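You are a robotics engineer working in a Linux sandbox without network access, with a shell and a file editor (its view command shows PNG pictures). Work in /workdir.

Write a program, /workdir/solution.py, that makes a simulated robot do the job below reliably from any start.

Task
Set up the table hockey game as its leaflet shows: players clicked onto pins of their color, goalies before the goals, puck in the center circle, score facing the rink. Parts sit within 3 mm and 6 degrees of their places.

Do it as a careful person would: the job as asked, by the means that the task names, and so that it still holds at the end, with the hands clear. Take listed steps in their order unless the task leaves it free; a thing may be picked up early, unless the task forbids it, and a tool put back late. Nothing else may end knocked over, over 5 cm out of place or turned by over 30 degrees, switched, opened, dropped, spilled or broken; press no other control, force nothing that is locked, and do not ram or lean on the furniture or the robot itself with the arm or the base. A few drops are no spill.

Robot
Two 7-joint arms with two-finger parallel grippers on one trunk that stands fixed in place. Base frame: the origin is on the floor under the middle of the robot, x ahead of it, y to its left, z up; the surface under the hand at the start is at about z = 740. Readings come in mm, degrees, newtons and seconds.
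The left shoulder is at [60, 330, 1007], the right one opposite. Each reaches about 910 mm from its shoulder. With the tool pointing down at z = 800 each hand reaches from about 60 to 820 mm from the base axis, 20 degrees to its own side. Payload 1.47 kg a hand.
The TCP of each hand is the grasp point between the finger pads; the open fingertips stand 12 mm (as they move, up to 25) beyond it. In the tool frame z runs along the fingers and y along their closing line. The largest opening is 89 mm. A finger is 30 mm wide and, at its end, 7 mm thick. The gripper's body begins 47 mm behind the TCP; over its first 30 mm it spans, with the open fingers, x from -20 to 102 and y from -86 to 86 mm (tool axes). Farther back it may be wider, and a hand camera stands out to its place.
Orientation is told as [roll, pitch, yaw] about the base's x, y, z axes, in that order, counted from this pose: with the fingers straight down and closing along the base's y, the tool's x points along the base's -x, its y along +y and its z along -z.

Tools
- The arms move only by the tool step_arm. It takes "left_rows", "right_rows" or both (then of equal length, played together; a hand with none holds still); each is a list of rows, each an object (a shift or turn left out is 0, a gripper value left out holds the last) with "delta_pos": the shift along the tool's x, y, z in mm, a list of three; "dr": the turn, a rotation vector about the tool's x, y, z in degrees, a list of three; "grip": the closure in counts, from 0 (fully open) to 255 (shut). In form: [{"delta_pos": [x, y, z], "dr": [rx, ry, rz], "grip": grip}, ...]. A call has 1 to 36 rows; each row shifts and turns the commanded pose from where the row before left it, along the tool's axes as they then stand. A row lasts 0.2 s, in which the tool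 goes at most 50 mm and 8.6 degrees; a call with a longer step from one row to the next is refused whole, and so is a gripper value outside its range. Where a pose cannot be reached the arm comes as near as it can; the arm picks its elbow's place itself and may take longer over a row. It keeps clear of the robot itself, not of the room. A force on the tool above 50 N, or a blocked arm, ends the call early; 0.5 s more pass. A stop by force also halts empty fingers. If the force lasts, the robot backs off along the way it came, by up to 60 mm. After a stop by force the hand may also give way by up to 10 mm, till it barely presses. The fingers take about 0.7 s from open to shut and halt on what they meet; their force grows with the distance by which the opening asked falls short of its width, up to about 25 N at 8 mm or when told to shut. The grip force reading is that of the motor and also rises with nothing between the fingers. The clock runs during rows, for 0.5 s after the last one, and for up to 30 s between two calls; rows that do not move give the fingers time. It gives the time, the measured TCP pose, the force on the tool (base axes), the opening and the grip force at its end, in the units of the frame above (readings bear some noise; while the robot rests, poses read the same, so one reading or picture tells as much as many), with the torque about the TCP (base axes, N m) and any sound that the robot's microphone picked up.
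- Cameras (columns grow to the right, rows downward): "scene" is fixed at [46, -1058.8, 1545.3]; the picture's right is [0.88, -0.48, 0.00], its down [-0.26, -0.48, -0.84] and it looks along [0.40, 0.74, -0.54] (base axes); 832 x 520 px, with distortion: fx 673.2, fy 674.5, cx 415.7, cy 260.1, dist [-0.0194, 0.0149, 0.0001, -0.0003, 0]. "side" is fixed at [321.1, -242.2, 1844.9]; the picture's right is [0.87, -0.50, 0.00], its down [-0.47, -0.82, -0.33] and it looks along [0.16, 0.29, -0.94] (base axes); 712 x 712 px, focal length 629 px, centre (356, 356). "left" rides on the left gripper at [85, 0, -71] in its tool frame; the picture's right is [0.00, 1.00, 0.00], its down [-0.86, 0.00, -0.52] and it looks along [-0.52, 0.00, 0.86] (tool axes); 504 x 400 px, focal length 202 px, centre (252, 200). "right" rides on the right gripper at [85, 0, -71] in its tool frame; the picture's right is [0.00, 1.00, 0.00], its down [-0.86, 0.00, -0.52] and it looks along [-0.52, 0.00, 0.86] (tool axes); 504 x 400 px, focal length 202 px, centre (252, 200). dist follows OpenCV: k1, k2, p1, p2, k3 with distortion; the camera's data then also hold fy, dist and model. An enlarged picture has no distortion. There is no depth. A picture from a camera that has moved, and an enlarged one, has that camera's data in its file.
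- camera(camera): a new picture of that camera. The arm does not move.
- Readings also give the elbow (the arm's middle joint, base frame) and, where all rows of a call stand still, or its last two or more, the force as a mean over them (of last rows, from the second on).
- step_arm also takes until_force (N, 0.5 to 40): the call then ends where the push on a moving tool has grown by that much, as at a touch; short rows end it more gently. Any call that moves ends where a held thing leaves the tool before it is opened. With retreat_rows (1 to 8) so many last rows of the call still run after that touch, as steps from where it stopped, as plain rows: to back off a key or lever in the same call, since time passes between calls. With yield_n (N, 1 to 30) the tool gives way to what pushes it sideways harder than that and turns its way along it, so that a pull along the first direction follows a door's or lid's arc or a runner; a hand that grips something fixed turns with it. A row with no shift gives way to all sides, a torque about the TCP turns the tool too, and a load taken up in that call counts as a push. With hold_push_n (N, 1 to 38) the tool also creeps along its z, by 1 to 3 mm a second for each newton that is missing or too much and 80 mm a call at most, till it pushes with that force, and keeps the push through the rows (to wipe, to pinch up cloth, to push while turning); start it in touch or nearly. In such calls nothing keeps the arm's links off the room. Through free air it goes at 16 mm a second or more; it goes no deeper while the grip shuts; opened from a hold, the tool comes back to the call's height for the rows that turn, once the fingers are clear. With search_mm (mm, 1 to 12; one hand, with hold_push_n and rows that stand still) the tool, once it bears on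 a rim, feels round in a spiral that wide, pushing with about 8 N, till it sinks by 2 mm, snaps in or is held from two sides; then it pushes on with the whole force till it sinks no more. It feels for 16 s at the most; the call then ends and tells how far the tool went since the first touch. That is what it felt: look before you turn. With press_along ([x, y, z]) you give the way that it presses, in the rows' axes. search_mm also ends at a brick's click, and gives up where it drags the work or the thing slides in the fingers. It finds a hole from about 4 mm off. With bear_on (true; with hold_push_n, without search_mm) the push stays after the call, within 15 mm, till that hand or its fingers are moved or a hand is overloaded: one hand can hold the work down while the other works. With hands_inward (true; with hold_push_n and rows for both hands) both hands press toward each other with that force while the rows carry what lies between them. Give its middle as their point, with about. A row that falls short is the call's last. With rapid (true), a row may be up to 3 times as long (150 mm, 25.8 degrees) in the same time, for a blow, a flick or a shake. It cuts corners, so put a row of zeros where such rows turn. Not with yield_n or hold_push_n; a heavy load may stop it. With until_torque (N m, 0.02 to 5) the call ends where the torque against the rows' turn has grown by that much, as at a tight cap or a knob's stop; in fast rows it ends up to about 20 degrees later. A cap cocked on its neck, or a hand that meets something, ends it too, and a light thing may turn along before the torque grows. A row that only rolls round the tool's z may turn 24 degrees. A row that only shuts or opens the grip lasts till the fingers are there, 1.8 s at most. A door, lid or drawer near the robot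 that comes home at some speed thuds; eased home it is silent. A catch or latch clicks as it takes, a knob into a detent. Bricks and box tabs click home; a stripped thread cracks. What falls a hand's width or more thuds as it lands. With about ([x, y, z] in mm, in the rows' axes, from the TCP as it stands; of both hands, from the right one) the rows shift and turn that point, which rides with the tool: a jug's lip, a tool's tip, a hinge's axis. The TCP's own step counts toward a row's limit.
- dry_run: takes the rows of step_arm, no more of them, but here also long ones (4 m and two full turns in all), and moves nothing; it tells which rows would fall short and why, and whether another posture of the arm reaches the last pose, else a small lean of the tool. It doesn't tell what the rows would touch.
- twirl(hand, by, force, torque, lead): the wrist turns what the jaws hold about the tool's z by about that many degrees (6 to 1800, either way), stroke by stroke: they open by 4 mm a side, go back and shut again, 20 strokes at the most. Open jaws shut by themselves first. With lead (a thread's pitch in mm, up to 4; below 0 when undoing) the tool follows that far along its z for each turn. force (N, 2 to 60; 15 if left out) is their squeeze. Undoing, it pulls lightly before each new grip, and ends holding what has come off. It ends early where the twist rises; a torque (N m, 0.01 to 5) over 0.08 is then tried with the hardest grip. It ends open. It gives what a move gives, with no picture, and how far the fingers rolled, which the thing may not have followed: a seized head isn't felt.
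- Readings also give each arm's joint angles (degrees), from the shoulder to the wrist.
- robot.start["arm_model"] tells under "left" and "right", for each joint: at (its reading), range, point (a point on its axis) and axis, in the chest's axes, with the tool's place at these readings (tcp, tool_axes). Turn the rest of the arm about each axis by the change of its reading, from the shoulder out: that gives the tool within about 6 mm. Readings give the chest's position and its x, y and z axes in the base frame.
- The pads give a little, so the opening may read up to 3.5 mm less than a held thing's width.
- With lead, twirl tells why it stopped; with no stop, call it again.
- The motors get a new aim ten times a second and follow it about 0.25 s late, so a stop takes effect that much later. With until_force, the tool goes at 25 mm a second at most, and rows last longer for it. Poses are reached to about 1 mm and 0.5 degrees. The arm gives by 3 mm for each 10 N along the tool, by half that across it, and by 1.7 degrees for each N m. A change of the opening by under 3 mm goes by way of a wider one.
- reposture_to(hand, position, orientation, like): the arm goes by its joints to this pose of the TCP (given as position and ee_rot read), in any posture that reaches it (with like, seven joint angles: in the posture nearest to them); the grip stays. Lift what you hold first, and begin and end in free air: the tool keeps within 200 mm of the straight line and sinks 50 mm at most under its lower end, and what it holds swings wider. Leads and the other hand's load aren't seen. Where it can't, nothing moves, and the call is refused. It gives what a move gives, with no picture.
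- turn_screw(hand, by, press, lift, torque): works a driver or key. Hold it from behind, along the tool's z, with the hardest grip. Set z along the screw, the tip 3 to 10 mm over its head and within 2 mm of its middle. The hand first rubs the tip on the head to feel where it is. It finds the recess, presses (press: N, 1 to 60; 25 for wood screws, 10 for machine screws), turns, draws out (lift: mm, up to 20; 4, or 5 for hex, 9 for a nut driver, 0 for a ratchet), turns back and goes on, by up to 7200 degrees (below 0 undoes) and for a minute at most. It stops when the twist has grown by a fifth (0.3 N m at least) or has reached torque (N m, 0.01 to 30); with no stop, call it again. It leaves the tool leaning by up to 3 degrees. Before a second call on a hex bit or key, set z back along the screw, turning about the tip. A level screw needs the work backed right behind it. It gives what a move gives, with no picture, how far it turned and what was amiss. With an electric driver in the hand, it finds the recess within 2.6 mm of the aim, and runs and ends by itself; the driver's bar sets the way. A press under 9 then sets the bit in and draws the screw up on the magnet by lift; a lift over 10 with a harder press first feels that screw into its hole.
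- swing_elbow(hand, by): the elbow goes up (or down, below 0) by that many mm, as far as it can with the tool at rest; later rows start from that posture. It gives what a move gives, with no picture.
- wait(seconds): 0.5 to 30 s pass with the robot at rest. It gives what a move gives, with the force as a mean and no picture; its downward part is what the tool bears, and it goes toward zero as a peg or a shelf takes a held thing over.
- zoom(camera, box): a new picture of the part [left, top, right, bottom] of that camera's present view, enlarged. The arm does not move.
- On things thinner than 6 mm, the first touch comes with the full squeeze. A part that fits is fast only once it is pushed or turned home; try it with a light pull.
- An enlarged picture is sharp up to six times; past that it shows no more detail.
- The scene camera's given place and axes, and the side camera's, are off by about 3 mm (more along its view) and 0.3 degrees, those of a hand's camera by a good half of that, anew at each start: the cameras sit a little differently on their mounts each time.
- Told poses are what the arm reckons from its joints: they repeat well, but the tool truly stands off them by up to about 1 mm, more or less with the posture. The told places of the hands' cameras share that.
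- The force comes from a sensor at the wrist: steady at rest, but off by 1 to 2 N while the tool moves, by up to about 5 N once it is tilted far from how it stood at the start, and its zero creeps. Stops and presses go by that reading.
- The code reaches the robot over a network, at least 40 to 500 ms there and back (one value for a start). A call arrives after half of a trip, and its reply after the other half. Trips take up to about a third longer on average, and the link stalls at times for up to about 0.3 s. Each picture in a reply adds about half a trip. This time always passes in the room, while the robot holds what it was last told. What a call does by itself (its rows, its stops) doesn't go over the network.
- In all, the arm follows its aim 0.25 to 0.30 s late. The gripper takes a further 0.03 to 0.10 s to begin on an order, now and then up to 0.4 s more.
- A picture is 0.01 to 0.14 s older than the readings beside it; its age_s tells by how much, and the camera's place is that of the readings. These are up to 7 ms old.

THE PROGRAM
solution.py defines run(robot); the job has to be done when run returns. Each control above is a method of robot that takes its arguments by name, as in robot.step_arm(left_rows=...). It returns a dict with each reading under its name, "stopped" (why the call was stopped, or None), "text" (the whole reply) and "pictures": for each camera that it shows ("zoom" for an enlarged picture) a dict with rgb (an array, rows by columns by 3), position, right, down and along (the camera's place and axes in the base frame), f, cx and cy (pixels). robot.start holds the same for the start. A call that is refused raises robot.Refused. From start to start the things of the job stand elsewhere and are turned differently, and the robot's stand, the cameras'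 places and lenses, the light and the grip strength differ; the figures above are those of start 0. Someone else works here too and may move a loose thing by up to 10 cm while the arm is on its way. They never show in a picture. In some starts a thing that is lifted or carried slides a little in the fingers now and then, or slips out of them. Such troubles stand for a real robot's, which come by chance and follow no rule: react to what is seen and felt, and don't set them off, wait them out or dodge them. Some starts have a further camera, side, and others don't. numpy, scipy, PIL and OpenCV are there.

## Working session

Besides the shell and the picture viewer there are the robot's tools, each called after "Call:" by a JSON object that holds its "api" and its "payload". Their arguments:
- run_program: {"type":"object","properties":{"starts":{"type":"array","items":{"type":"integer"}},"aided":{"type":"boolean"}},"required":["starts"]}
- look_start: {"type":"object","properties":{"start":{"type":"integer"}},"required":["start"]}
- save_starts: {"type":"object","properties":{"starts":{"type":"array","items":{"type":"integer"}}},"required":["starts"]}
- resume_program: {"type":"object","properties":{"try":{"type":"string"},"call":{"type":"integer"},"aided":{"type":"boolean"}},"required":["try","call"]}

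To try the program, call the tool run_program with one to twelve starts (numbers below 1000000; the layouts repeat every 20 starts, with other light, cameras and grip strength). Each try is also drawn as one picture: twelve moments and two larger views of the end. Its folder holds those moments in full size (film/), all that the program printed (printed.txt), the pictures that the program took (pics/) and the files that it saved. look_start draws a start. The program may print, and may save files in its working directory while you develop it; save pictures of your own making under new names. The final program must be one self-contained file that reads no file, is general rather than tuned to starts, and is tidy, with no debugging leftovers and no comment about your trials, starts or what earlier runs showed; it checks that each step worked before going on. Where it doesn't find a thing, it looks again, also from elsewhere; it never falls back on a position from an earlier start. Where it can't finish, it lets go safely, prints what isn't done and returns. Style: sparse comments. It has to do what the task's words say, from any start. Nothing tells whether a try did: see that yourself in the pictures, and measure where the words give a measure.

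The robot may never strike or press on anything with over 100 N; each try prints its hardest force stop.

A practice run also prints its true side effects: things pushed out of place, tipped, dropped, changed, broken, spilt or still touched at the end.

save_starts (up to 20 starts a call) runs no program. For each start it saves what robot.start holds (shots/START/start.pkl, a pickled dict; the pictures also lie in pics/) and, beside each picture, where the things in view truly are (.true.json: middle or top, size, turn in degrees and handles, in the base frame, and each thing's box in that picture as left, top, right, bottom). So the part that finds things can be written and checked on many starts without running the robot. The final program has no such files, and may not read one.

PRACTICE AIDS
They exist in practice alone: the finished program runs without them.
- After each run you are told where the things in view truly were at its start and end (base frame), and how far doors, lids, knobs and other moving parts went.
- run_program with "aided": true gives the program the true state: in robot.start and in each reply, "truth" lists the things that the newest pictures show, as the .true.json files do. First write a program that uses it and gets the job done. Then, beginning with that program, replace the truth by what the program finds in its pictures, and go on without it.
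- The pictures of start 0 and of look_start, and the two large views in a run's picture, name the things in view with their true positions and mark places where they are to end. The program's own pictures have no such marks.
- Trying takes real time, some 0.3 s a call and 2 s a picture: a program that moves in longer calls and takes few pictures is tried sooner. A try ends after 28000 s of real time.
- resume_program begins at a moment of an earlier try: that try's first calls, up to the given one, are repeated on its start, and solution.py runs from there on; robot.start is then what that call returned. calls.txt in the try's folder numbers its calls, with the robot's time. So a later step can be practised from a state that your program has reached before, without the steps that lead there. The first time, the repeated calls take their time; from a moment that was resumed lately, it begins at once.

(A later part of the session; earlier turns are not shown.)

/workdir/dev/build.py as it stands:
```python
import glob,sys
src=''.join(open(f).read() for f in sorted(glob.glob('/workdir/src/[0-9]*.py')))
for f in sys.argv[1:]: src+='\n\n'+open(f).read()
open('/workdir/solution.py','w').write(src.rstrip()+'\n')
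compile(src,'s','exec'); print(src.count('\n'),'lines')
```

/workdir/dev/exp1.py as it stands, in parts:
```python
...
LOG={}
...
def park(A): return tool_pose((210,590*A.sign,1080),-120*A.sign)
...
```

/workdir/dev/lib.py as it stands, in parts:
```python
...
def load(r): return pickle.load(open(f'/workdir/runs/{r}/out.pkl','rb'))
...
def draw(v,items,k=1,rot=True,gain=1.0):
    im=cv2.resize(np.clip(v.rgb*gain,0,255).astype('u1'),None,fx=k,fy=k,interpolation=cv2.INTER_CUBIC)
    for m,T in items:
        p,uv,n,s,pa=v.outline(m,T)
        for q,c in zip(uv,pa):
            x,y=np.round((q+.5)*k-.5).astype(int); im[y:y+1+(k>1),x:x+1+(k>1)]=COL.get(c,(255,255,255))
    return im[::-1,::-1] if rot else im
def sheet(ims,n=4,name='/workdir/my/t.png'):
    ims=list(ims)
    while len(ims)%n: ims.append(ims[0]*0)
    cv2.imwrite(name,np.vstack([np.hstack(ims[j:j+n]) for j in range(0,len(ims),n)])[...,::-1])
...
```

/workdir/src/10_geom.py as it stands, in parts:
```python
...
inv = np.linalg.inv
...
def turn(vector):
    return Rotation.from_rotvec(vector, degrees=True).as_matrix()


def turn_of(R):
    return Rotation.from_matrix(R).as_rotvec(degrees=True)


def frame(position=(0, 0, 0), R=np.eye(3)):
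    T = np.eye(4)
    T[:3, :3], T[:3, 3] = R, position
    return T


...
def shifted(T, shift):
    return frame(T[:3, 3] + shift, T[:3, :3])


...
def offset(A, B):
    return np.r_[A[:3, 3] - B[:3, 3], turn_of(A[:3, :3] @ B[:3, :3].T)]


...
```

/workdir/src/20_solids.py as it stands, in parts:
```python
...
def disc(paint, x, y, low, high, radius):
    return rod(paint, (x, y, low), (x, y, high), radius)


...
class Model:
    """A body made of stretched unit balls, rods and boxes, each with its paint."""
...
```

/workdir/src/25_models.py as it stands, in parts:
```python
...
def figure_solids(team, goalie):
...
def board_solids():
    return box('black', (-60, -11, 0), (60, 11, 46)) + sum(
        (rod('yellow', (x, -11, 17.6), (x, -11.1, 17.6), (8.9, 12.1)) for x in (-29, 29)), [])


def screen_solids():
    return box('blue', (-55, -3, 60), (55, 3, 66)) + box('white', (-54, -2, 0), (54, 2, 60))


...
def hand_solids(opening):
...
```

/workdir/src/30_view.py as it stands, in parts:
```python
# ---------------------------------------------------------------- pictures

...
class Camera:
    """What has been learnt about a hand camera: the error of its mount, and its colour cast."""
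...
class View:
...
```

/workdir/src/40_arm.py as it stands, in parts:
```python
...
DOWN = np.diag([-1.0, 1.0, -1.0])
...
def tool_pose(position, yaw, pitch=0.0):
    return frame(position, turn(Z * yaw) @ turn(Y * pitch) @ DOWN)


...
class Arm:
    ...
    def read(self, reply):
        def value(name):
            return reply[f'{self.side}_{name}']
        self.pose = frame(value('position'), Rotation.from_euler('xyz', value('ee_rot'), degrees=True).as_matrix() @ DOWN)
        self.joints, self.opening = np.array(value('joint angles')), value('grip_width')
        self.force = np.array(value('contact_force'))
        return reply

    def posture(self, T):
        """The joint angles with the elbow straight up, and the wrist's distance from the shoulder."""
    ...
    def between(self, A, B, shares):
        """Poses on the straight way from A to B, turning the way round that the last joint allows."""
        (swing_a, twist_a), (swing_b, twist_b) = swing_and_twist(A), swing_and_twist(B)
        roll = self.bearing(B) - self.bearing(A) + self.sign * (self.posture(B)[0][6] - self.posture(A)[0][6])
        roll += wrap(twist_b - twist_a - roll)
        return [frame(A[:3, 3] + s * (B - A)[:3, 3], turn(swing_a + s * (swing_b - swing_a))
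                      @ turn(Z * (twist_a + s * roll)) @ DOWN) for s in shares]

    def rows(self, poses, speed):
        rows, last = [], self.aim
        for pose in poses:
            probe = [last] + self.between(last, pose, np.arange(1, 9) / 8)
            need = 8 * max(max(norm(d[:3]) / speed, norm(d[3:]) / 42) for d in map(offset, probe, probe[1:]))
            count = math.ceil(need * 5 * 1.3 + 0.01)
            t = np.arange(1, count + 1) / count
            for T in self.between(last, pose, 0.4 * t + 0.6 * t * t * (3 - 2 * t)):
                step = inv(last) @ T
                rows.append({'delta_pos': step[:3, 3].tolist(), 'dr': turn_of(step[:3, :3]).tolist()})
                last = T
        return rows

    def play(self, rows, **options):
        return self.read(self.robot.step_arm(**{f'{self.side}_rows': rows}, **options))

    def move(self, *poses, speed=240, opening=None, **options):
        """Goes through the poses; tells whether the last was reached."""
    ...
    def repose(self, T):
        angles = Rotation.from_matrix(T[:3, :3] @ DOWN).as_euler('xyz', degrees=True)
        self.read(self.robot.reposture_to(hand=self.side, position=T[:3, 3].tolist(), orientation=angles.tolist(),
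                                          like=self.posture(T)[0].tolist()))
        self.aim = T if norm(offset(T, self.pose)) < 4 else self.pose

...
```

```bash
cd /workdir; cut -c1-260 runs/013_start1/printed.txt | head -110
```

```text
[ 472. -120.  756.]
right [-0.1  0.5 -0.1  0.  -0.1  0.1] [ 0.18  0.29 -0.14 -0.01 -0.17 -0.07] [ 15.1 -14.5   2.2 126.6   0.5  67.8 -73. ]
right [ 0.   0.1  0.  -0.1 -0.1  0.1] [-0.04  0.49  0.06  0.09 -0.14 -0.06] [ 16.4  -6.7   4.3 139.7   0.6  46.9 -69.9]
right [ 0.2  0.2  0.5  0.1  0.2 -0. ] [ 0.45  0.4  -0.39 -0.03 -0.16 -0.01] [ 14.9   1.1   8.5 134.8   0.   44.3  23.4]
right [-0.3  -0.2   0.1   0.02 -0.1   0.  ] [ 0.75  0.71  0.32  0.   -0.14  0.06] [ 12.2  -6.2   9.6 139.2   1.4  46.9 100.8]
left [ 0.1 -0.4 -0.8  0.   0.  -0.2] [ 0.    0.42  0.08  0.02 -0.08  0.06] [ -3.2  14.8  52.3  99.6 -12.3  71.7 -38.1]
left [ 0.   0.1 -0.6  0.1 -0.   0. ] [ 0.25 -0.18 -0.13 -0.09 -0.09 -0.09] [  1.8  24.8  49.  109.3 -22.4  56.  -29. ]
left [ 0.6  0.2 -0.5 -0.1  0.2  0.1] [ 0.37  0.26 -0.21 -0.01 -0.1  -0.16] [ 21.2  28.   29.  101.5 -15.9  54.7  56.6]
left [ 0.5   0.1   0.7  -0.21 -0.06  0.2 ] [ 0.02  0.33 -0.5   0.02 -0.06 -0.12] [ 29.4  19.1  18.5 108.3  -7.3  53.5 131.5]
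rink [ 470.67 -119.73  740.43] yaw -89.91 lean 0.00 [-1.17  0.29  0.34 -0.19  0.16 -0.09 -1.13 -0.94  4.15 -0.14 -0.13 -0.18] rms 0.32
==== toy goal0 t 42.6 truth [287.21  36.26 740.  ] yaw 154.00 lean 0.00 slack 147.7813561118528 113.89660526784945
 seen [282.59  40.62 740.  ] yaw 149.30 lean 0.00 0.0 0.01
 down [0.23 0.96 0.4  0.24 0.21 0.2 ]
 width 26.5 [ 0.2 -0.2  0.6]
 inhand  lift [-1.05 -0.   -1.29  0.   -0.21 -0.  ] 0.02 26.5
 inhand  hover [-0.07  0.    0.03 -0.   -0.    0.  ] 0.04 26.5
 rink [-0.42  0.11 -0.09 -0.   -0.   -0.03] 0.45
 above [-0.71  0.04 -0.01 -0.11  0.    0.03]
  until5 left [-0.91  0.48  0.81 -0.11  0.    0.03] F [ 0.6 -0.1  0.8] w 26.5 | stopped in row 7 (left hand): the force on the tool changed by as much as was asked; the commanded pose now lies on the row's line, as far along as the tool got []
  until10 left [ 0.29 -0.62  1.01 -0.11  0.    0.03] F [ 0.3 -0.3  0.7] w 26.5 | stopped in row 4 (left hand): the force on the tool changed by as much as was asked; the commanded pose now lies on the row's line, as far along as the tool got []
  until15 left [-0.01  0.38  0.71 -0.11  0.    0.03] F [0.5 0.1 0. ] w 22.1 | stopped in row 4 (left hand): the force on the tool changed by as much as was asked; the commanded pose now lies on the row's line, as far along as the tool got []
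 inhand  in [-0.88  0.   -0.98 -0.   -0.19  0.01] 0.04 22.1
 end [-0.   -0.08 -0.02 -0.01 -0.   -0.31] 0.01 truth ([468.0, 56.0, 788.0], -61.0, 0, [756.0, 821.0]) want [470.4   47.27 756.43]
==== purple toy goalie0 t 71.7 truth [299.08  25.69 740.  ] yaw 154.00 lean 0.00 slack 158.2838598151174 164.9957716691722
 seen [303.2   21.98 740.  ] yaw 148.88 lean 0.00 0.01 0.0
 down [-0.   -0.18 -0.1   0.46  0.19  0.12]
 width 0.0 [ 0.2 -0.1  0.2]
 inhand  lift [-0.37 -0.53 -0.18  0.47 -0.25  0.16] 0.02 0.0
 inhand  hover [ 1.58  1.13  0.16 -1.04  1.23  0.58] 0.01 0.0
 rink [-0.75 -0.1   0.03  0.   -0.    0.  ] 0.31
 above [-0.82 -0.69  0.35  0.23 -0.18  0.04]
  until5 left [-0.64  0.13 -8.44  0.23 -0.18  0.04] F [0.3 0.1 0. ] w 0.0 | None []
  until10 left [-0.54  0.03 -8.14  0.23 -0.18  0.04] F [ 0.5 -0.1  0. ] w 0.0 | None []
  until15 left [-0.54  0.13 -8.24  0.23 -0.18  0.04] F [0.5 0.  0. ] w 0.0 | None []
 inhand  in [-2.24  1.08  0.31 -1.21 -1.89 -6.19] 0.11 0.0
 end [-2.24 -0.21  0.57 -0.01  0.04  1.1 ] 0.05 truth ([468.0, 56.0, 788.0], -61.0, 0, [756.0, 821.0]) want [466.17   2.97 756.43]
==== purple toy skater0 t 102.4 truth [335.15 266.42 740.  ] yaw 26.00 lean 0.00 slack 53.539900882336184 124.50606801754202
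 seen [337.36 265.18 740.12] yaw 26.59 lean 0.00 0.59 0.59
 down [-0.66  0.12  0.58  0.13 -0.04 -0.19]
 width 23.9 [ 0.4 -0.1  0.2]
 inhand  lift [ 1.61 -0.82 -2.27  0.25  0.43  0.65] 0.73 23.9
 inhand  hover [-0.18  0.13 -0.16 -0.19 -0.18 -1.54] 0.46 23.9
 rink [-0.27 -0.02  0.42 -0.    0.   -0.09] 0.3
 above [-0.32 -0.42  0.1   0.07  0.06 -0.02]
  until5 left [-0.37 -0.34  1.29 -0.03  0.06 -0.02] F [0.6 0.1 0.7] w 23.9 | stopped in row 7 (left hand): the force on the tool changed by as much as was asked; the commanded pose now lies on the row's line, as far along as the tool got ['heard: snap']
  until10 left [-0.29 -0.35  1.3  -0.03 -0.04 -0.02] F [0.5 0.2 1.1] w 23.9 | stopped in row 5 (left hand): the force on the tool changed by as much as was asked; the commanded pose now lies on the row's line, as far along as the tool got []
  until15 left [-0.37 -0.34  1.29 -0.03  0.06 -0.02] F [0.2 0.6 1.2] w 23.9 | stopped in row 5 (left hand): the force on the tool changed by as much as was asked; the commanded pose now lies on the row's line, as far along as the tool got []
 inhand  in [-0.47  0.06  0.13 -0.06 -0.26 -0.92] 0.41 23.9
 end [-1.73 -0.21 -1.13 -0.05 -0.44 -0.51] 0.36 truth ([524.0, -30.0, 788.0], -91.0, 0, [756.0, 821.0]) want [524.23 -30.94 756.43]
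==== purple toy skater1 t 130.4 truth [328.97 130.84 740.  ] yaw -151.00 lean 0.00 slack 105.39046706416764 164.99526628716308
 seen [327.42 131.54 740.06] yaw -150.67 lean 0.00 0.54 0.5
 down [ 0.48  1.26  0.04  0.41 -0.11  0.07]
 width 23.5 [ 0.6 -0.3  0.4]
 inhand  lift [ 0.99 -1.12 -1.67 -0.15  0.54 -0.3 ] 0.61 23.5
 inhand  hover [-0.27 -0.07 -0.19  0.02 -0.39  0.03] 0.5 23.5
 rink [-0.79 -0.18  0.18 -0.   -0.   -0.02] 0.29
 above [ 0.84  0.74 -0.19  0.18  0.05 -0.28]
  until5 left [ 0.88  0.88 10.81  0.18 -0.05 -0.28] F [ 0.2 -0.3  1.1] w 23.5 | stopped in row 3 (left hand): the force on the tool changed by as much as was asked; the commanded pose now lies on the row's line, as far along as the tool got []
  until10 left [ 1.08  0.58 10.81  0.18 -0.05 -0.28] F [ 0.2 -0.1  1. ] w 23.5 | stopped in row 5 (left hand): the force on the tool changed by as much as was asked; the commanded pose now lies on the row's line, as far along as the tool got []
  until15 left [-0.01  1.11 10.11  0.08  0.05  0.22] F [-0.4 -1.3  0.3] w 23.5 | stopped in row 6 (left hand): the force on the tool changed by as much as was asked; the commanded pose now lies on the row's line, as far along as the tool got []
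 inhand  in [-0.28 -0.33 -0.22  0.44 -0.61 -0.5 ] 0.47 23.5
 end [-1.57 -0.    0.17 -0.16 -0.25 -0.03] 0.41 truth ([408.0, -30.0, 790.0], -90.0, 0, [757.0, 822.0]) want [408.23 -31.13 756.43]
==== purple toy skater2 t 154.1 truth [393.24 219.37 740.  ] yaw -89.00 lean 0.00 slack 121.73317566188086 124.43783393039644
 seen [392.18 217.91 740.06] yaw -88.86 lean 0.00 0.48 0.49
 down [ 0.82 -0.11 -0.16  0.3   0.21 -0.14]
 width 23.9 [ 0.9 -0.4  0.1]
 inhand  lift [ 0.82 -0.09 -2.15  0.07  0.13  1.04] 0.52 23.9
 inhand  hover [-0.27 -0.01 -0.01 -0.07 -0.2  -1.66] 0.45 23.9
 rink [-0.84 -0.24 -0.13 -0.   -0.   -0.01] 0.65
 above [ 1.1  -0.59  0.23 -0.1   0.07  0.17]
  until4 left [ 0.84 -0.69 11.23 -0.    0.07  0.17] F [ 0.3 -0.3  0.7] w 23.9 | stopped in row 3 (left hand): the force on the tool changed by as much as was asked; the commanded pose now lies on the row's line, as far along as the tool got []
  search left [-2.36 -1.86  1.93 -0.2   0.07  0.07] F [ 0.5 -0.8  0.6] w 23.9 | stopped in row 4 (left hand): it sank and bears again, or is held from two sides; the commanded pose is now the measured one ['the left tool went since the first touch: [-3.2, -0.7
t: 176.5
left_position: [396.0, -154.0, 806.2]
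left_ee_rot: [-0.1, -0.1, 179.4]
left_contact_force: [0.5, -0.8, 0.6]
left_mean force: [-0.44, 0.66, 8.01]
left_ft_torque: [0.02, 0.03, 0.02]
left_grip_width: 23.9
left_finger_force: 27.6
left_joint angles: [47.3, 34.0, 9.3, 97.8, -6.9, 48.9, 59.0]
left_elbow: [194.1, 172.0, 1220.9]
right_position: [209.8, -589.6, 1080.1]
right_ee_rot: [-0.1, 0.0, 120.1]
right_contact_force: [0.3, -0.3, -0.2]
right_mean force: [0.01, -0.18, -0.2]
right_ft_torque: [0.04, 0.05, 0.01]
right_grip_width: 88.8
right_finger_force: 0.1
right_joint angles: [-1.0, -48.9, -3
 inhand  in [-0.31  0.01  0.1   0.02 -0.08 -0.44] 0.44 23.9
 end [-1.11  0.   -0.36 -0.19 -0.68 -0.78] 0.37 truth ([392.0, -156.0, 788.0], -91.0, 0, [756.0, 821.0]) want [ 392.43 -157.15  756.43]
==== puck0 t 179.7 truth [491. 256. 740.] yaw 124.00 lean 0.00 slack 80.22701083863078 106.4746318723295
 seen [492.46 255.89 739.99] yaw 125.64 lean 0.00 0.92 0.85
 down [ 0.54  0.21  0.51 -0.   -0.   -0.14]
 width 22.1 [ 0.1 -0.5  0.7]
 inhand  lift [-2.03 -0.24  2.21  0.01  0.24  0.  ] 1.0 22.1
 inhand  hover [ 0.05  0.04 -0.05  0.    0.25 -0.  ] 0.79 22.1
 rink [-1.04 -0.33  0.27  0.   -0.    0.  ] 0.68
 above [ 0.83  0.01  0.05  0.21  0.11 -0.16]
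  until3 left [ 0.37  0.03 -2.65  0.21  0.11 -0.06] F [ 0.  -0.2  0.6] w 22.1 | stopped in row 5 (left hand): the force on the tool changed by as much as was asked; the commanded pose now lies on the row's line, as far along as the tool got []
 inhand  in [ 0.26 -0.01 -0.24  0.02  0.28 -0.  ] 0.79 22.1
 end [ 0.65 -0.44 -3.83  0.52 -0.02 -0.08] 1.0 truth ([473.0, -120.0, 761.0], -137.0, 0, [756.0, 766.0]) want [ 470.67 -119.73  756.43]
==== screen0 t 205.9 truth [558. 237. 745.] yaw -85.00 lean 0.00 slack 165.0 164.99607738905183
 seen [558.65 236.07 744.96] yaw -85.02 lean 0.00 0.73 0.75
 down [-0.35  0.13 -0.06 -0.21  0.08 -0.08]
 width 5.7 [ 0.1 -0.6  0.3]
 inhand  lift [-0.21  0.3   0.36 -0.09  1.2   0.05] 0.48 5.7
 inhand  hover [-0.17 -0.01  2.06  0.21  0.29 -0.08] 0.54 5.7
 rink [-0.48  0.06 -0.06 -0.   -0.    0.03] 0.19
```

View /workdir/runs/013_start1/film.png

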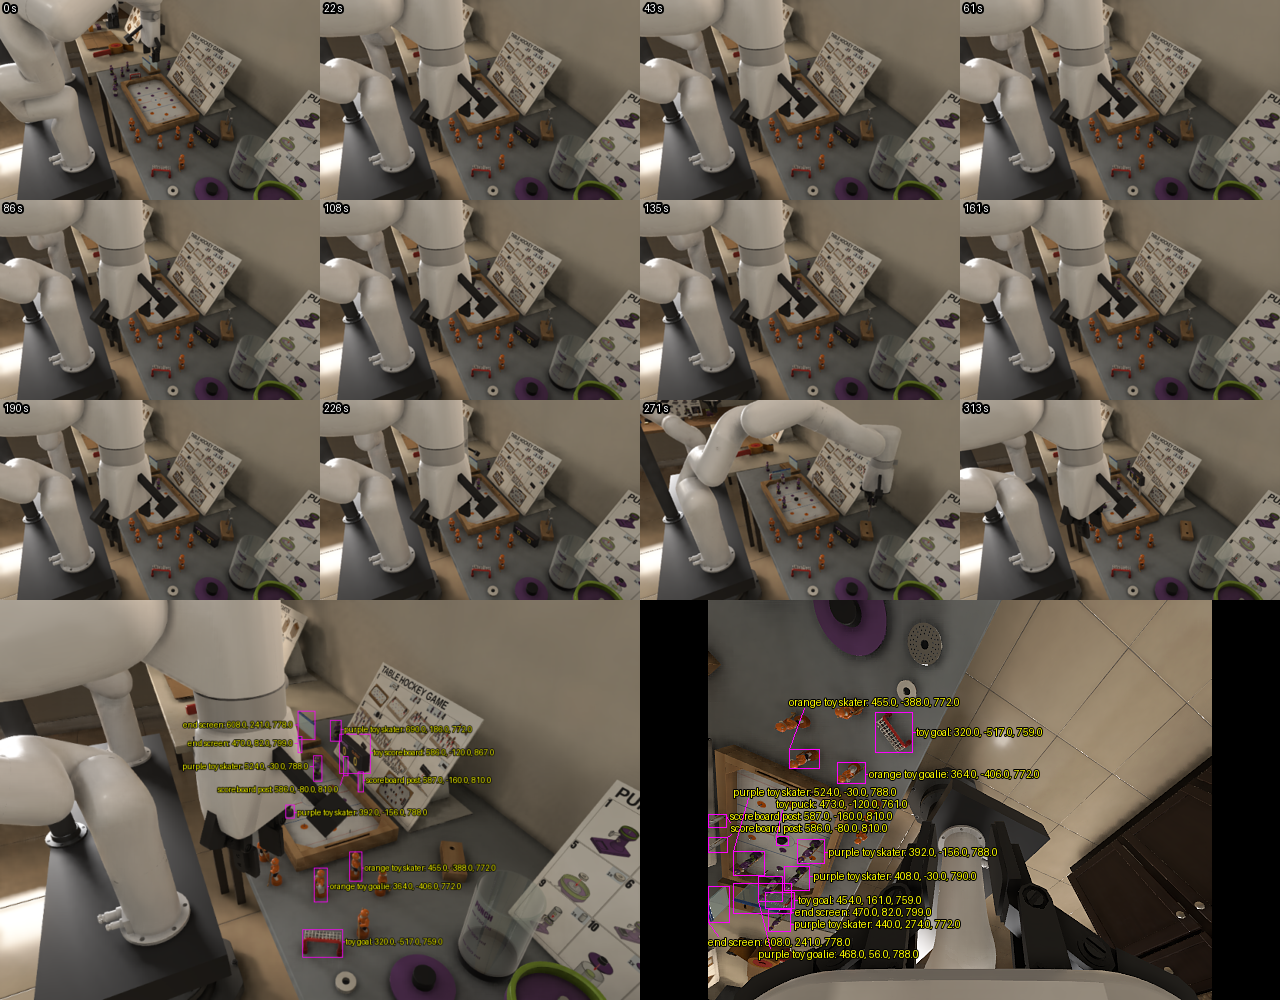

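```bash
cd /workdir; cut -c1-200 runs/013_start1/printed.txt | sed -n 111,122p; cat >> dev/lib.py <<'E'
def V_(d,cam=None):
    if cam is None:
        cam=Camera(); cam.mount=d['mount']; cam.tint=d['tint']
    return View(d,cam,Model(hand_solids(d['w']),50) if 'w' in d else None)
E
cat > dev/v1.py <<'E'
exec(open('/workdir/dev/lib.py').read())
o=load('013_start1')
M={'skater':Model(figure_solids('purple',0),1),'puck':Model(disc('black',0,0,0,10,11),1),'screen':Model(screen_solids(),1),'post':Model(disc('steel',0,0,0,100,5),1),'scoreboard':Model(board_solids(),1)}
ims=[]
for n in ('purple toy skater0','puck0','screen0','post0','toy scoreboard0'):
    m=[M[k] for k in M if k in n][0]
    for t in ('pick','lift','hover','end'):
        d=o[n+' '+t]; ims.append(draw(V_(d),[(m,d['P'])],gain=1.5))
sheet(ims)
E
python3 dev/v1.py
```

```text
 above [-0.49  0.27 -0.3  -0.38 -0.18 -0.01]
  until5 left [-0.07 -0.45 -3.71 -0.18 -0.18 -0.01] F [-0.2  0.   1.1] w 5.7 | stopped in row 10 (left hand): the force on the tool changed by as much as was asked; the commanded pose now lies on the 
  until10 left [ 0.23 -0.48 -3.81  0.12 -0.18 -0.02] F [-3.4  1.5  8. ] w 5.7 | None []
  until15 left [ 0.35 -0.58 -3.81  0.12 -0.28 -0.02] F [-3.4  1.4  8.1] w 5.7 | None []
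 inhand  in [ 0.82 -0.57  0.54  0.55  2.06 -0.16] 0.61 5.7
 end [-0.74  0.22 -4.21  0.27 -0.54  0.23] 0.61 truth ([470.0, 82.0, 799.0], 0.0, 0, [766.0, 832.0]) want [470.35  81.27 768.43]
==== post0 t 21.7 truth [ 646. -468.  745.] yaw -123.00 lean 0.00 slack 108.39328892271908 124.18983676861819
 seen [ 649.59 -463.85  745.06] yaw -128.00 lean 0.00 0.64 0.63
 down [0.11 1.65 0.94 0.   0.   0.3 ]
 width 10.1 [ 0.3 -0.3  0. ]
 inhand  lift [4.46 0.78 0.13 0.28 2.97 0.  ] 0.81 10.1
 inhand  hover [-0.42  0.4   1.33  0.04 -0.37  0.  ] 0.84 10.1
```

View /workdir/my/t.png

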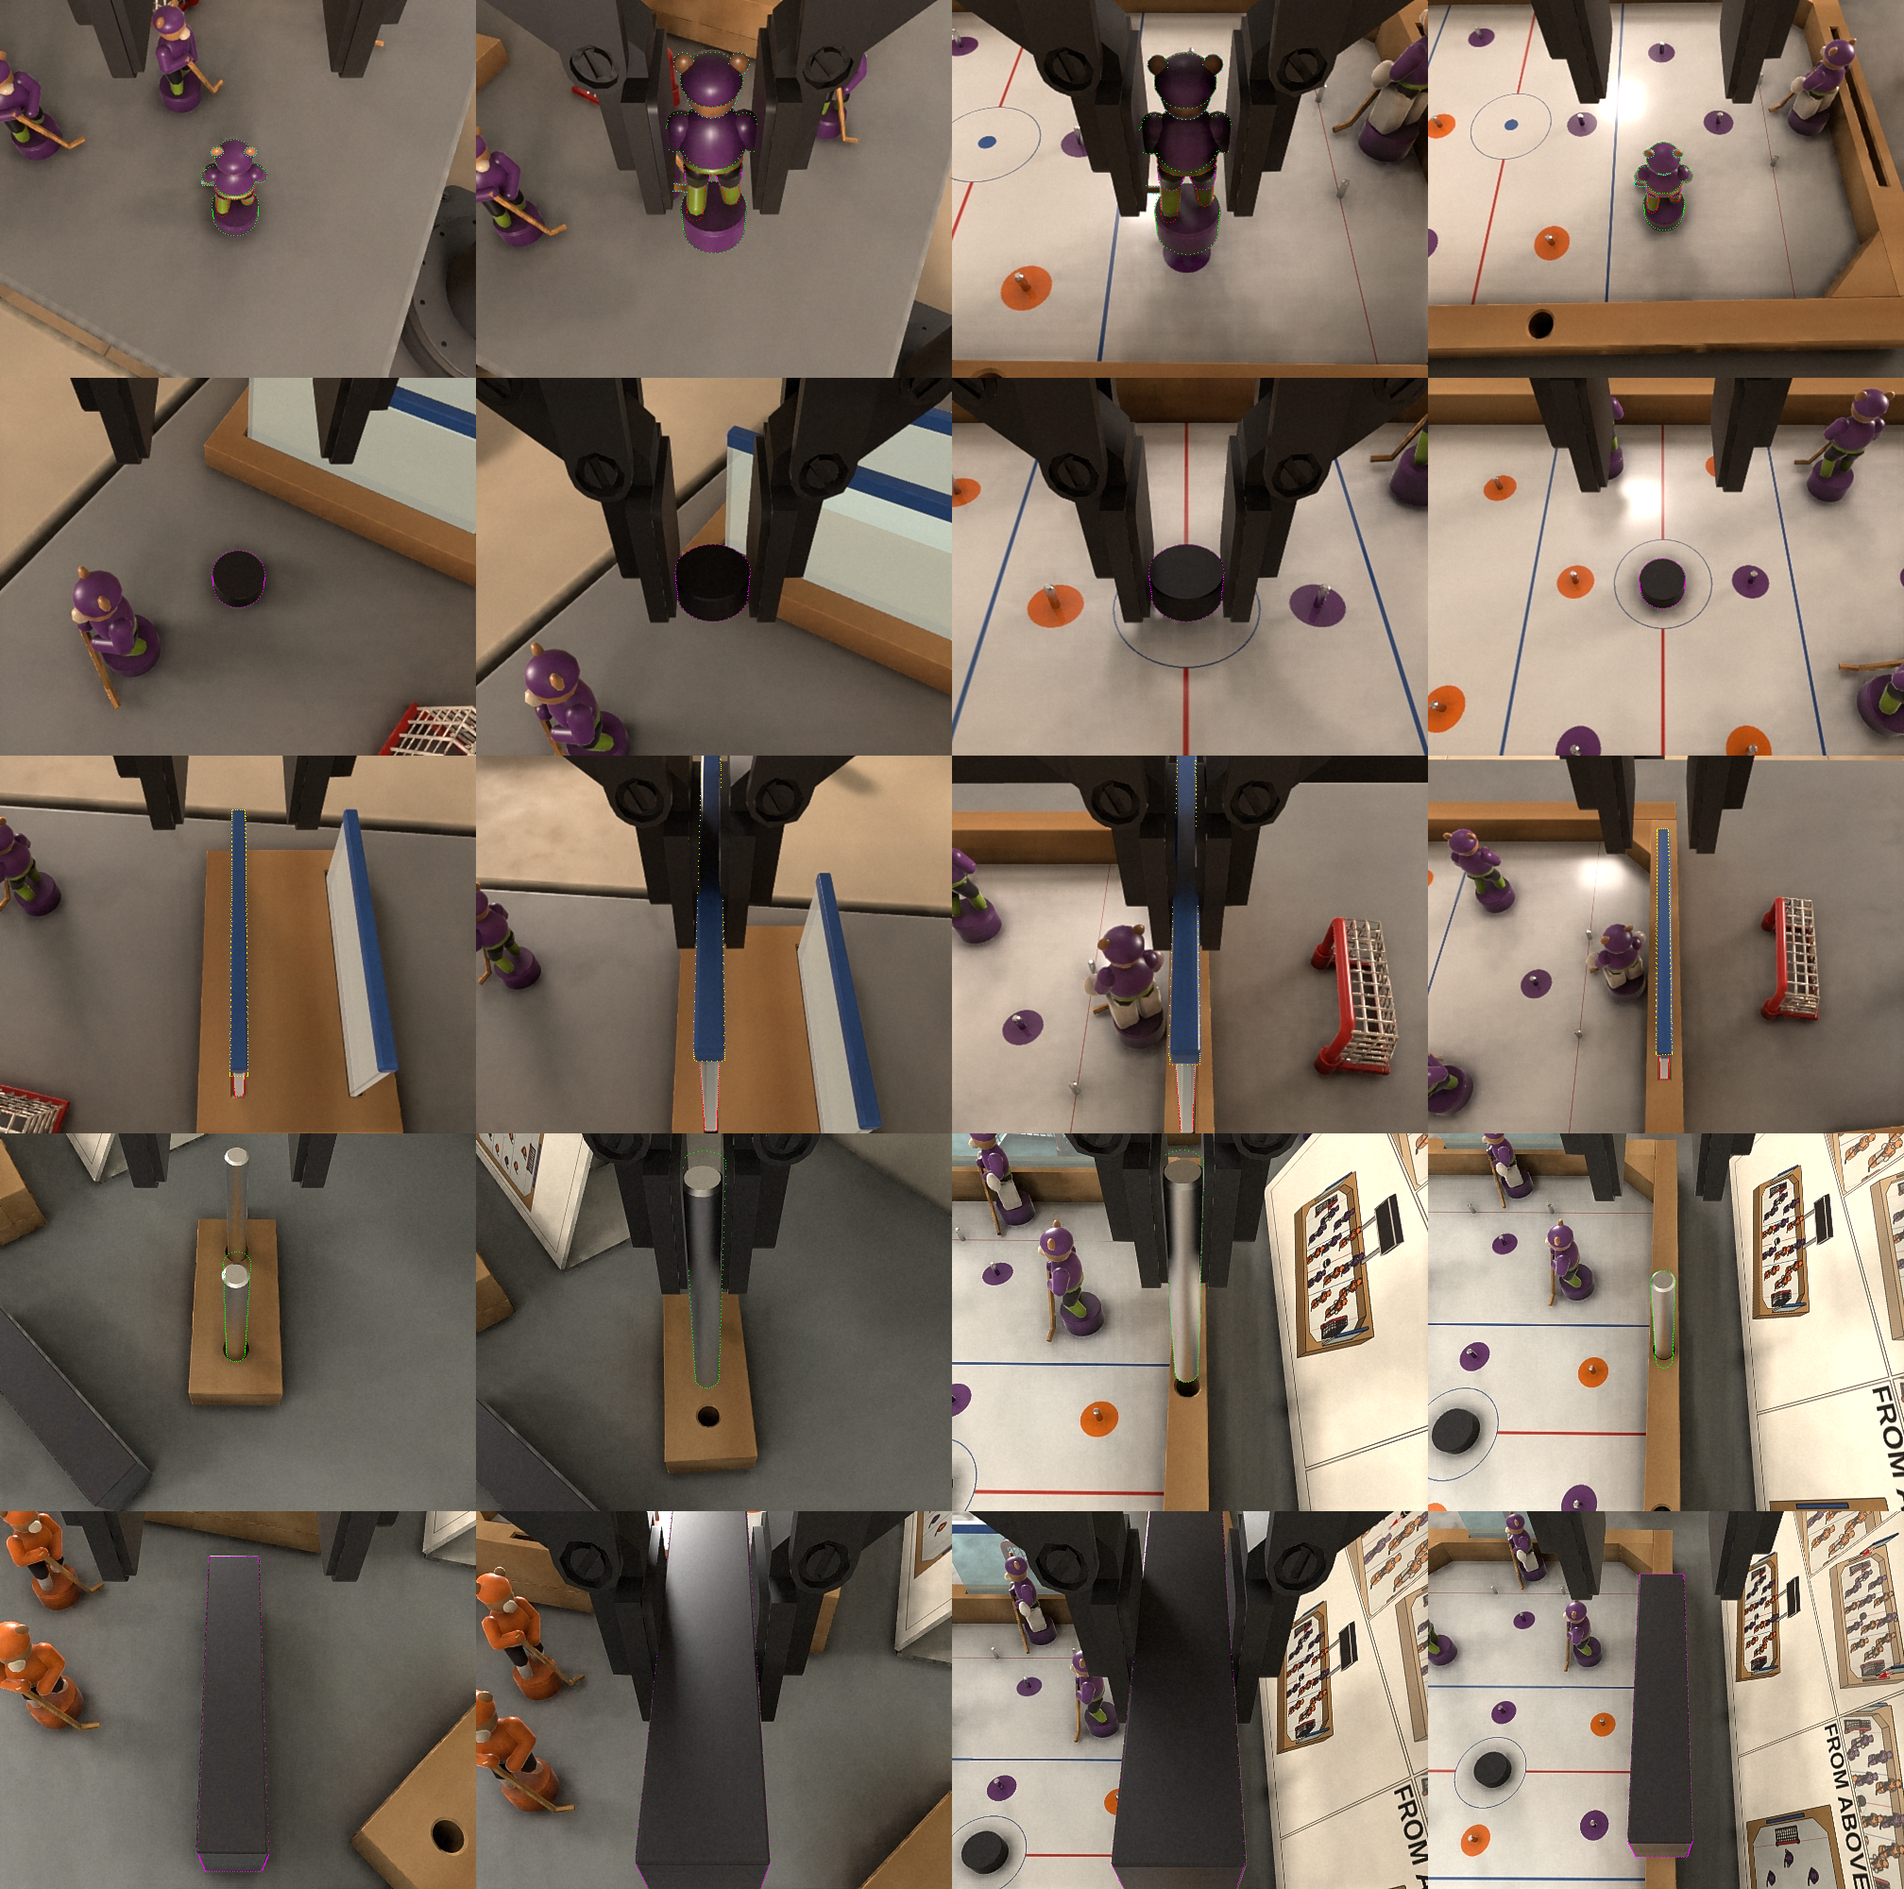

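```bash
cd /workdir; grep -n -o "heard.*" runs/013_start1/printed.txt | cut -c1-200; grep -n "search left" -A0 runs/013_start1/printed.txt | cut -c150-600; tail -20 runs/013_start1/calls.txt | cut -c1-200
cat > dev/exp2.py <<'E'
def run(robot):
    try: go2(robot)
    finally: pickle.dump(LOG,open('out.pkl','wb'))
def go2(robot):
    L,R=Arm(robot,'left'),Arm(robot,'right')
    L.repose(park(L)); R.repose(tool_pose((420,-250,1020),-90)); print('after repose',offset(R.pose,R.aim))
    def both(tag):
        r=robot.camera(camera='right'); v=View(r['pictures']['right'],R.camera)
        print(tag,'read',offset(R.pose,R.aim),'pic',offset(v.tool,R.aim))
    R.move(tool_pose((450,-150,880),-90)); both('moved'); print(R.reply['text'])
    both('again'); R.read(robot.wait(seconds=1)); both('wait'); R.play([{}]*3); both('still')
    A0=R.aim
    for d in (X,Y,Z):
        for i,s in enumerate((.4,.4,.4,.4,.4,-.4,-.4,-.4,-.4,-.4)):
            R.move(shifted(R.aim,d*s)); both(f'{d} {s}')
    for d in (Z*10,-Z*10,X*10,-X*10,Y*10,-Y*10,Z*10,-Z*10):
        R.move(shifted(R.aim,d),speed=40); both(f'{d}')
    R.move(tool_pose((450,-250,1000),-90))
    rng=np.random.default_rng(0); out=[]
    for i in range(150):
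        r=rng.uniform(150,300) if i%3 else rng.uniform(660,820); az=rng.uniform(-60,70) if i%3 else rng.uniform(-10,50)
        p=R.shoulder*(1,1,0)+turn(Z*az)@X*r+Z*rng.choice([790,880,950]); tilt=rng.choice([0,10,20,30,45]); ta=rng.uniform(0,360)
        T=frame(p,turn(turn(Z*ta)@X*tilt)@turn(Z*rng.uniform(0,360))@DOWN)
        last=R.aim; rows=[]
        for P in R.between(last,T,np.arange(1,13)/12):
            st=inv(last)@P; rows.append({'delta_pos':st[:3,3].tolist(),'dr':turn_of(st[:3,:3]).tolist()}); last=P
        t=robot.dry_run(right_rows=rows)['text']; out.append((T,R.posture(T),t))
    LOG['dry']=out
E
python3 dev/build.py dev/exp1.py dev/exp2.py
```

```text
45:heard: snap']
72:heard: snap']
from two sides; the commanded pose is now the measured one ['the left tool went since the first touch: [-3.2, -0.7, -9.3]', 'heard: snap']
172 285.1 s zoom
173 285.5 s camera
174 288.8 s step_arm
175 289.1 s zoom
176 291.1 s step_arm
177 292.4 s step_arm
178 294.0 s step_arm
179 294.2 s zoom
180 298.4 s step_arm
181 298.6 s zoom
182 299.9 s step_arm
183 303.0 s step_arm
184 303.9 s step_arm
185 304.9 s step_arm
186 305.0 s zoom
187 306.3 s step_arm
188 308.0 s step_arm
189 308.2 s zoom
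190 308.5 s camera
191 313.1 s step_arm
714 lines
```

Call:
{"api": "run_program", "payload": {"starts": [1], "aided": true}}

```text
start 1: the program ran to its end; ended at 93 s after 236 calls; force stops 0; side effects: none; picture: runs/014_start1/film.png
truly, at the start (base frame, mm): toy goal middle [454.0, 161.0, 759.0], turned -97.0 degrees; end screen middle [608.0, 241.0, 778.0], turned -85.0 degrees; scoreboard post middle [646.0, -468.0, 795.0], turned -123.0 degrees; toy goal middle [320.0, -517.0, 759.0], turned -119.0 degrees; end screen middle [558.0, 237.0, 778.0], turned -85.0 degrees; scoreboard post middle [677.0, -422.0, 795.0], turned -123.0 degrees; toy scoreboard middle [558.0, -437.0, 763.0], turned -76.0 degrees; toy puck middle [491.0, 256.0, 745.0], turned 79.0 degrees; purple toy goalie middle [298.0, 31.0, 772.0], turned 154.0 degrees; purple toy skater middle [440.0, 274.0, 772.0], turned -108.0 degrees; purple toy skater middle [690.0, 186.0, 772.0], turned -177.0 degrees; purple toy skater middle [389.0, 216.0, 772.0], turned -89.0 degrees; purple toy skater middle [340.0, 264.0, 772.0], turned 26.0 degrees; purple toy skater middle [324.0, 133.0, 772.0], turned -151.0 degrees; orange toy goalie middle [364.0, -406.0, 772.0], turned -94.0 degrees; orange toy skater middle [455.0, -388.0, 772.0], turned 70.0 degrees
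truly, at the end (base frame, mm): toy goal middle [454.0, 161.0, 759.0], turned -97.0 degrees; end screen middle [608.0, 241.0, 778.0], turned -85.0 degrees; scoreboard post middle [646.0, -468.0, 795.0], turned -123.0 degrees; toy goal middle [320.0, -517.0, 759.0], turned -119.0 degrees; end screen middle [558.0, 237.0, 778.0], turned -85.0 degrees; scoreboard post middle [677.0, -422.0, 795.0], turned -123.0 degrees; toy scoreboard middle [558.0, -437.0, 763.0], turned -76.0 degrees; toy puck middle [491.0, 256.0, 745.0], turned 79.0 degrees; purple toy goalie middle [298.0, 31.0, 772.0], turned 154.0 degrees; purple toy skater middle [440.0, 274.0, 772.0], turned -108.0 degrees; purple toy skater middle [690.0, 186.0, 772.0], turned -177.0 degrees; purple toy skater middle [389.0, 216.0, 772.0], turned -89.0 degrees; purple toy skater middle [340.0, 264.0, 772.0], turned 26.0 degrees; purple toy skater middle [324.0, 133.0, 772.0], turned -151.0 degrees; orange toy goalie middle [364.0, -406.0, 772.0], turned -94.0 degrees; orange toy skater middle [455.0, -388.0, 772.0], turned 70.0 degrees
pic [ 0.4   0.66 -0.23  0.05 -0.11 -0.16]
[0. 1. 0.] 0.4 read [ 0.2 -0.4  0.1  0.1 -0.  -0.1] pic [ 0.4   0.17 -0.23  0.05 -0.12 -0.17]
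[0. 1. 0.] 0.4 read [ 0.2 -0.8  0.1  0.1 -0.  -0.1] pic [ 0.39 -0.23 -0.23  0.05 -0.12 -0.17]
[0. 1. 0.] 0.4 read [-0.1  0.3 -0.2  0.   0.  -0.1] pic [ 0.01  0.98 -0.46  0.07 -0.1  -0.14]
[0. 1. 0.] -0.4 read [-0.1  0.6 -0.2  0.1 -0.  -0.1] pic [ 0.11  1.29 -0.46  0.07 -0.1  -0.15]
[0. 1. 0.] -0.4 read [ 0.4 -0.4  0.   0.1 -0.  -0.1] pic [ 0.49  0.28 -0.05  0.07 -0.1  -0.16]
[0. 1. 0.] -0.4 read [ 0.4  0.1  0.   0.1 -0.  -0.1] pic [ 0.49  0.68 -0.15  0.07 -0.1  -0.16]
[0. 1. 0.] -0.4 read [ 0.1 -0.1 -0.1  0.1 -0.  -0.1] pic [ 0.26  0.4  -0.27  0.08 -0.1  -0.17]
[0. 1. 0.] -0.4 read [ 0.   0.3 -0.2  0.1 -0.  -0.1] pic [ 0.17  0.89 -0.35  0.07 -0.09 -0.16]
[0. 0. 1.] 0.4 read [ 0.   0.3 -0.6  0.1 -0.  -0.1] pic [ 0.19  0.89 -0.65  0.07 -0.09 -0.16]
[0. 0. 1.] 0.4 read [-0.1 -0.1  0.4  0.1 -0.  -0.1] pic [ 0.03  0.77  0.28  0.05 -0.13 -0.16]
[0. 0. 1.] 0.4 read [-0.1 -0.1 -0.1  0.1 -0.  -0.1] pic [-0.08  0.76 -0.22  0.05 -0.12 -0.16]
[0. 0. 1.] 0.4 read [-0.1  0.3  0.3  0.1 -0.  -0.1] pic [ 0.24  0.78  0.34  0.07 -0.13 -0.15]
[0. 0. 1.] 0.4 read [-0.1  0.3 -0.2  0.1 -0.  -0.1] pic [ 0.12  0.67 -0.15  0.06 -0.11 -0.15]
[0. 0. 1.] -0.4 read [-0.1  0.3  0.2  0.1 -0.  -0.1] pic [ 0.12  0.67  0.25  0.06 -0.12 -0.15]
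[0. 0. 1.] -0.4 read [-0.1  0.2 -0.3  0.   0.  -0.1] pic [ 0.09  0.67 -0.53  0.05 -0.09 -0.15]
[0. 0. 1.] -0.4 read [-0.1  0.2  0.2  0.1 -0.  -0.1] pic [ 0.11  0.68 -0.05  0.06 -0.11 -0.15]
[0. 0. 1.] -0.4 read [-0.1  0.2  0.5  0.1 -0.  -0.1] pic [ 0.11  0.68  0.35  0.06 -0.1  -0.15]
[0. 0. 1.] -0.4 read [-0.3  0.2 -0.3  0.   0.  -0.1] pic [-0.02  0.67 -0.33  0.05 -0.08 -0.15]
[ 0.  0. 10.] read [ 0.1 -0.4  0.4  0.1 -0.  -0.1] pic [ 0.6   0.09  0.14  0.07 -0.12 -0.17]
[ -0.  -0. -10.] read [ 0.5 -0.2 -0.2  0.   0.  -0.1] pic [ 0.61  0.46  0.08  0.05 -0.1  -0.15]
[10.  0.  0.] read [-0.2  0.3 -0.1  0.   0.  -0.1] pic [ 0.01  0.97 -0.43  0.05 -0.11 -0.15]
[-10.  -0.  -0.] read [ 0.2  0.4  0.7  0.1 -0.1 -0.1] pic [ 0.46  1.08  0.35  0.06 -0.13 -0.13]
[ 0. 10.  0.] read [-0.1 -0.2 -0.3  0.   0.  -0.1] pic [-0.01  0.56 -0.23  0.05 -0.1  -0.15]
[ -0. -10.  -0.] read [ 0.4 -0.3  0.5  0.1 -0.  -0.1] pic [ 0.6   0.41  0.32  0.09 -0.13 -0.18]
[ 0.  0. 10.] read [ 0.1 -0.3  0.   0.1 -0.  -0.1] pic [ 0.31  0.28 -0.25  0.07 -0.11 -0.15]
[ -0.  -0. -10.] read [ 0.5 -0.1 -0.3  0.   0.  -0.1] pic [ 0.27  0.66 -0.52  0.05 -0.09 -0.17]
```

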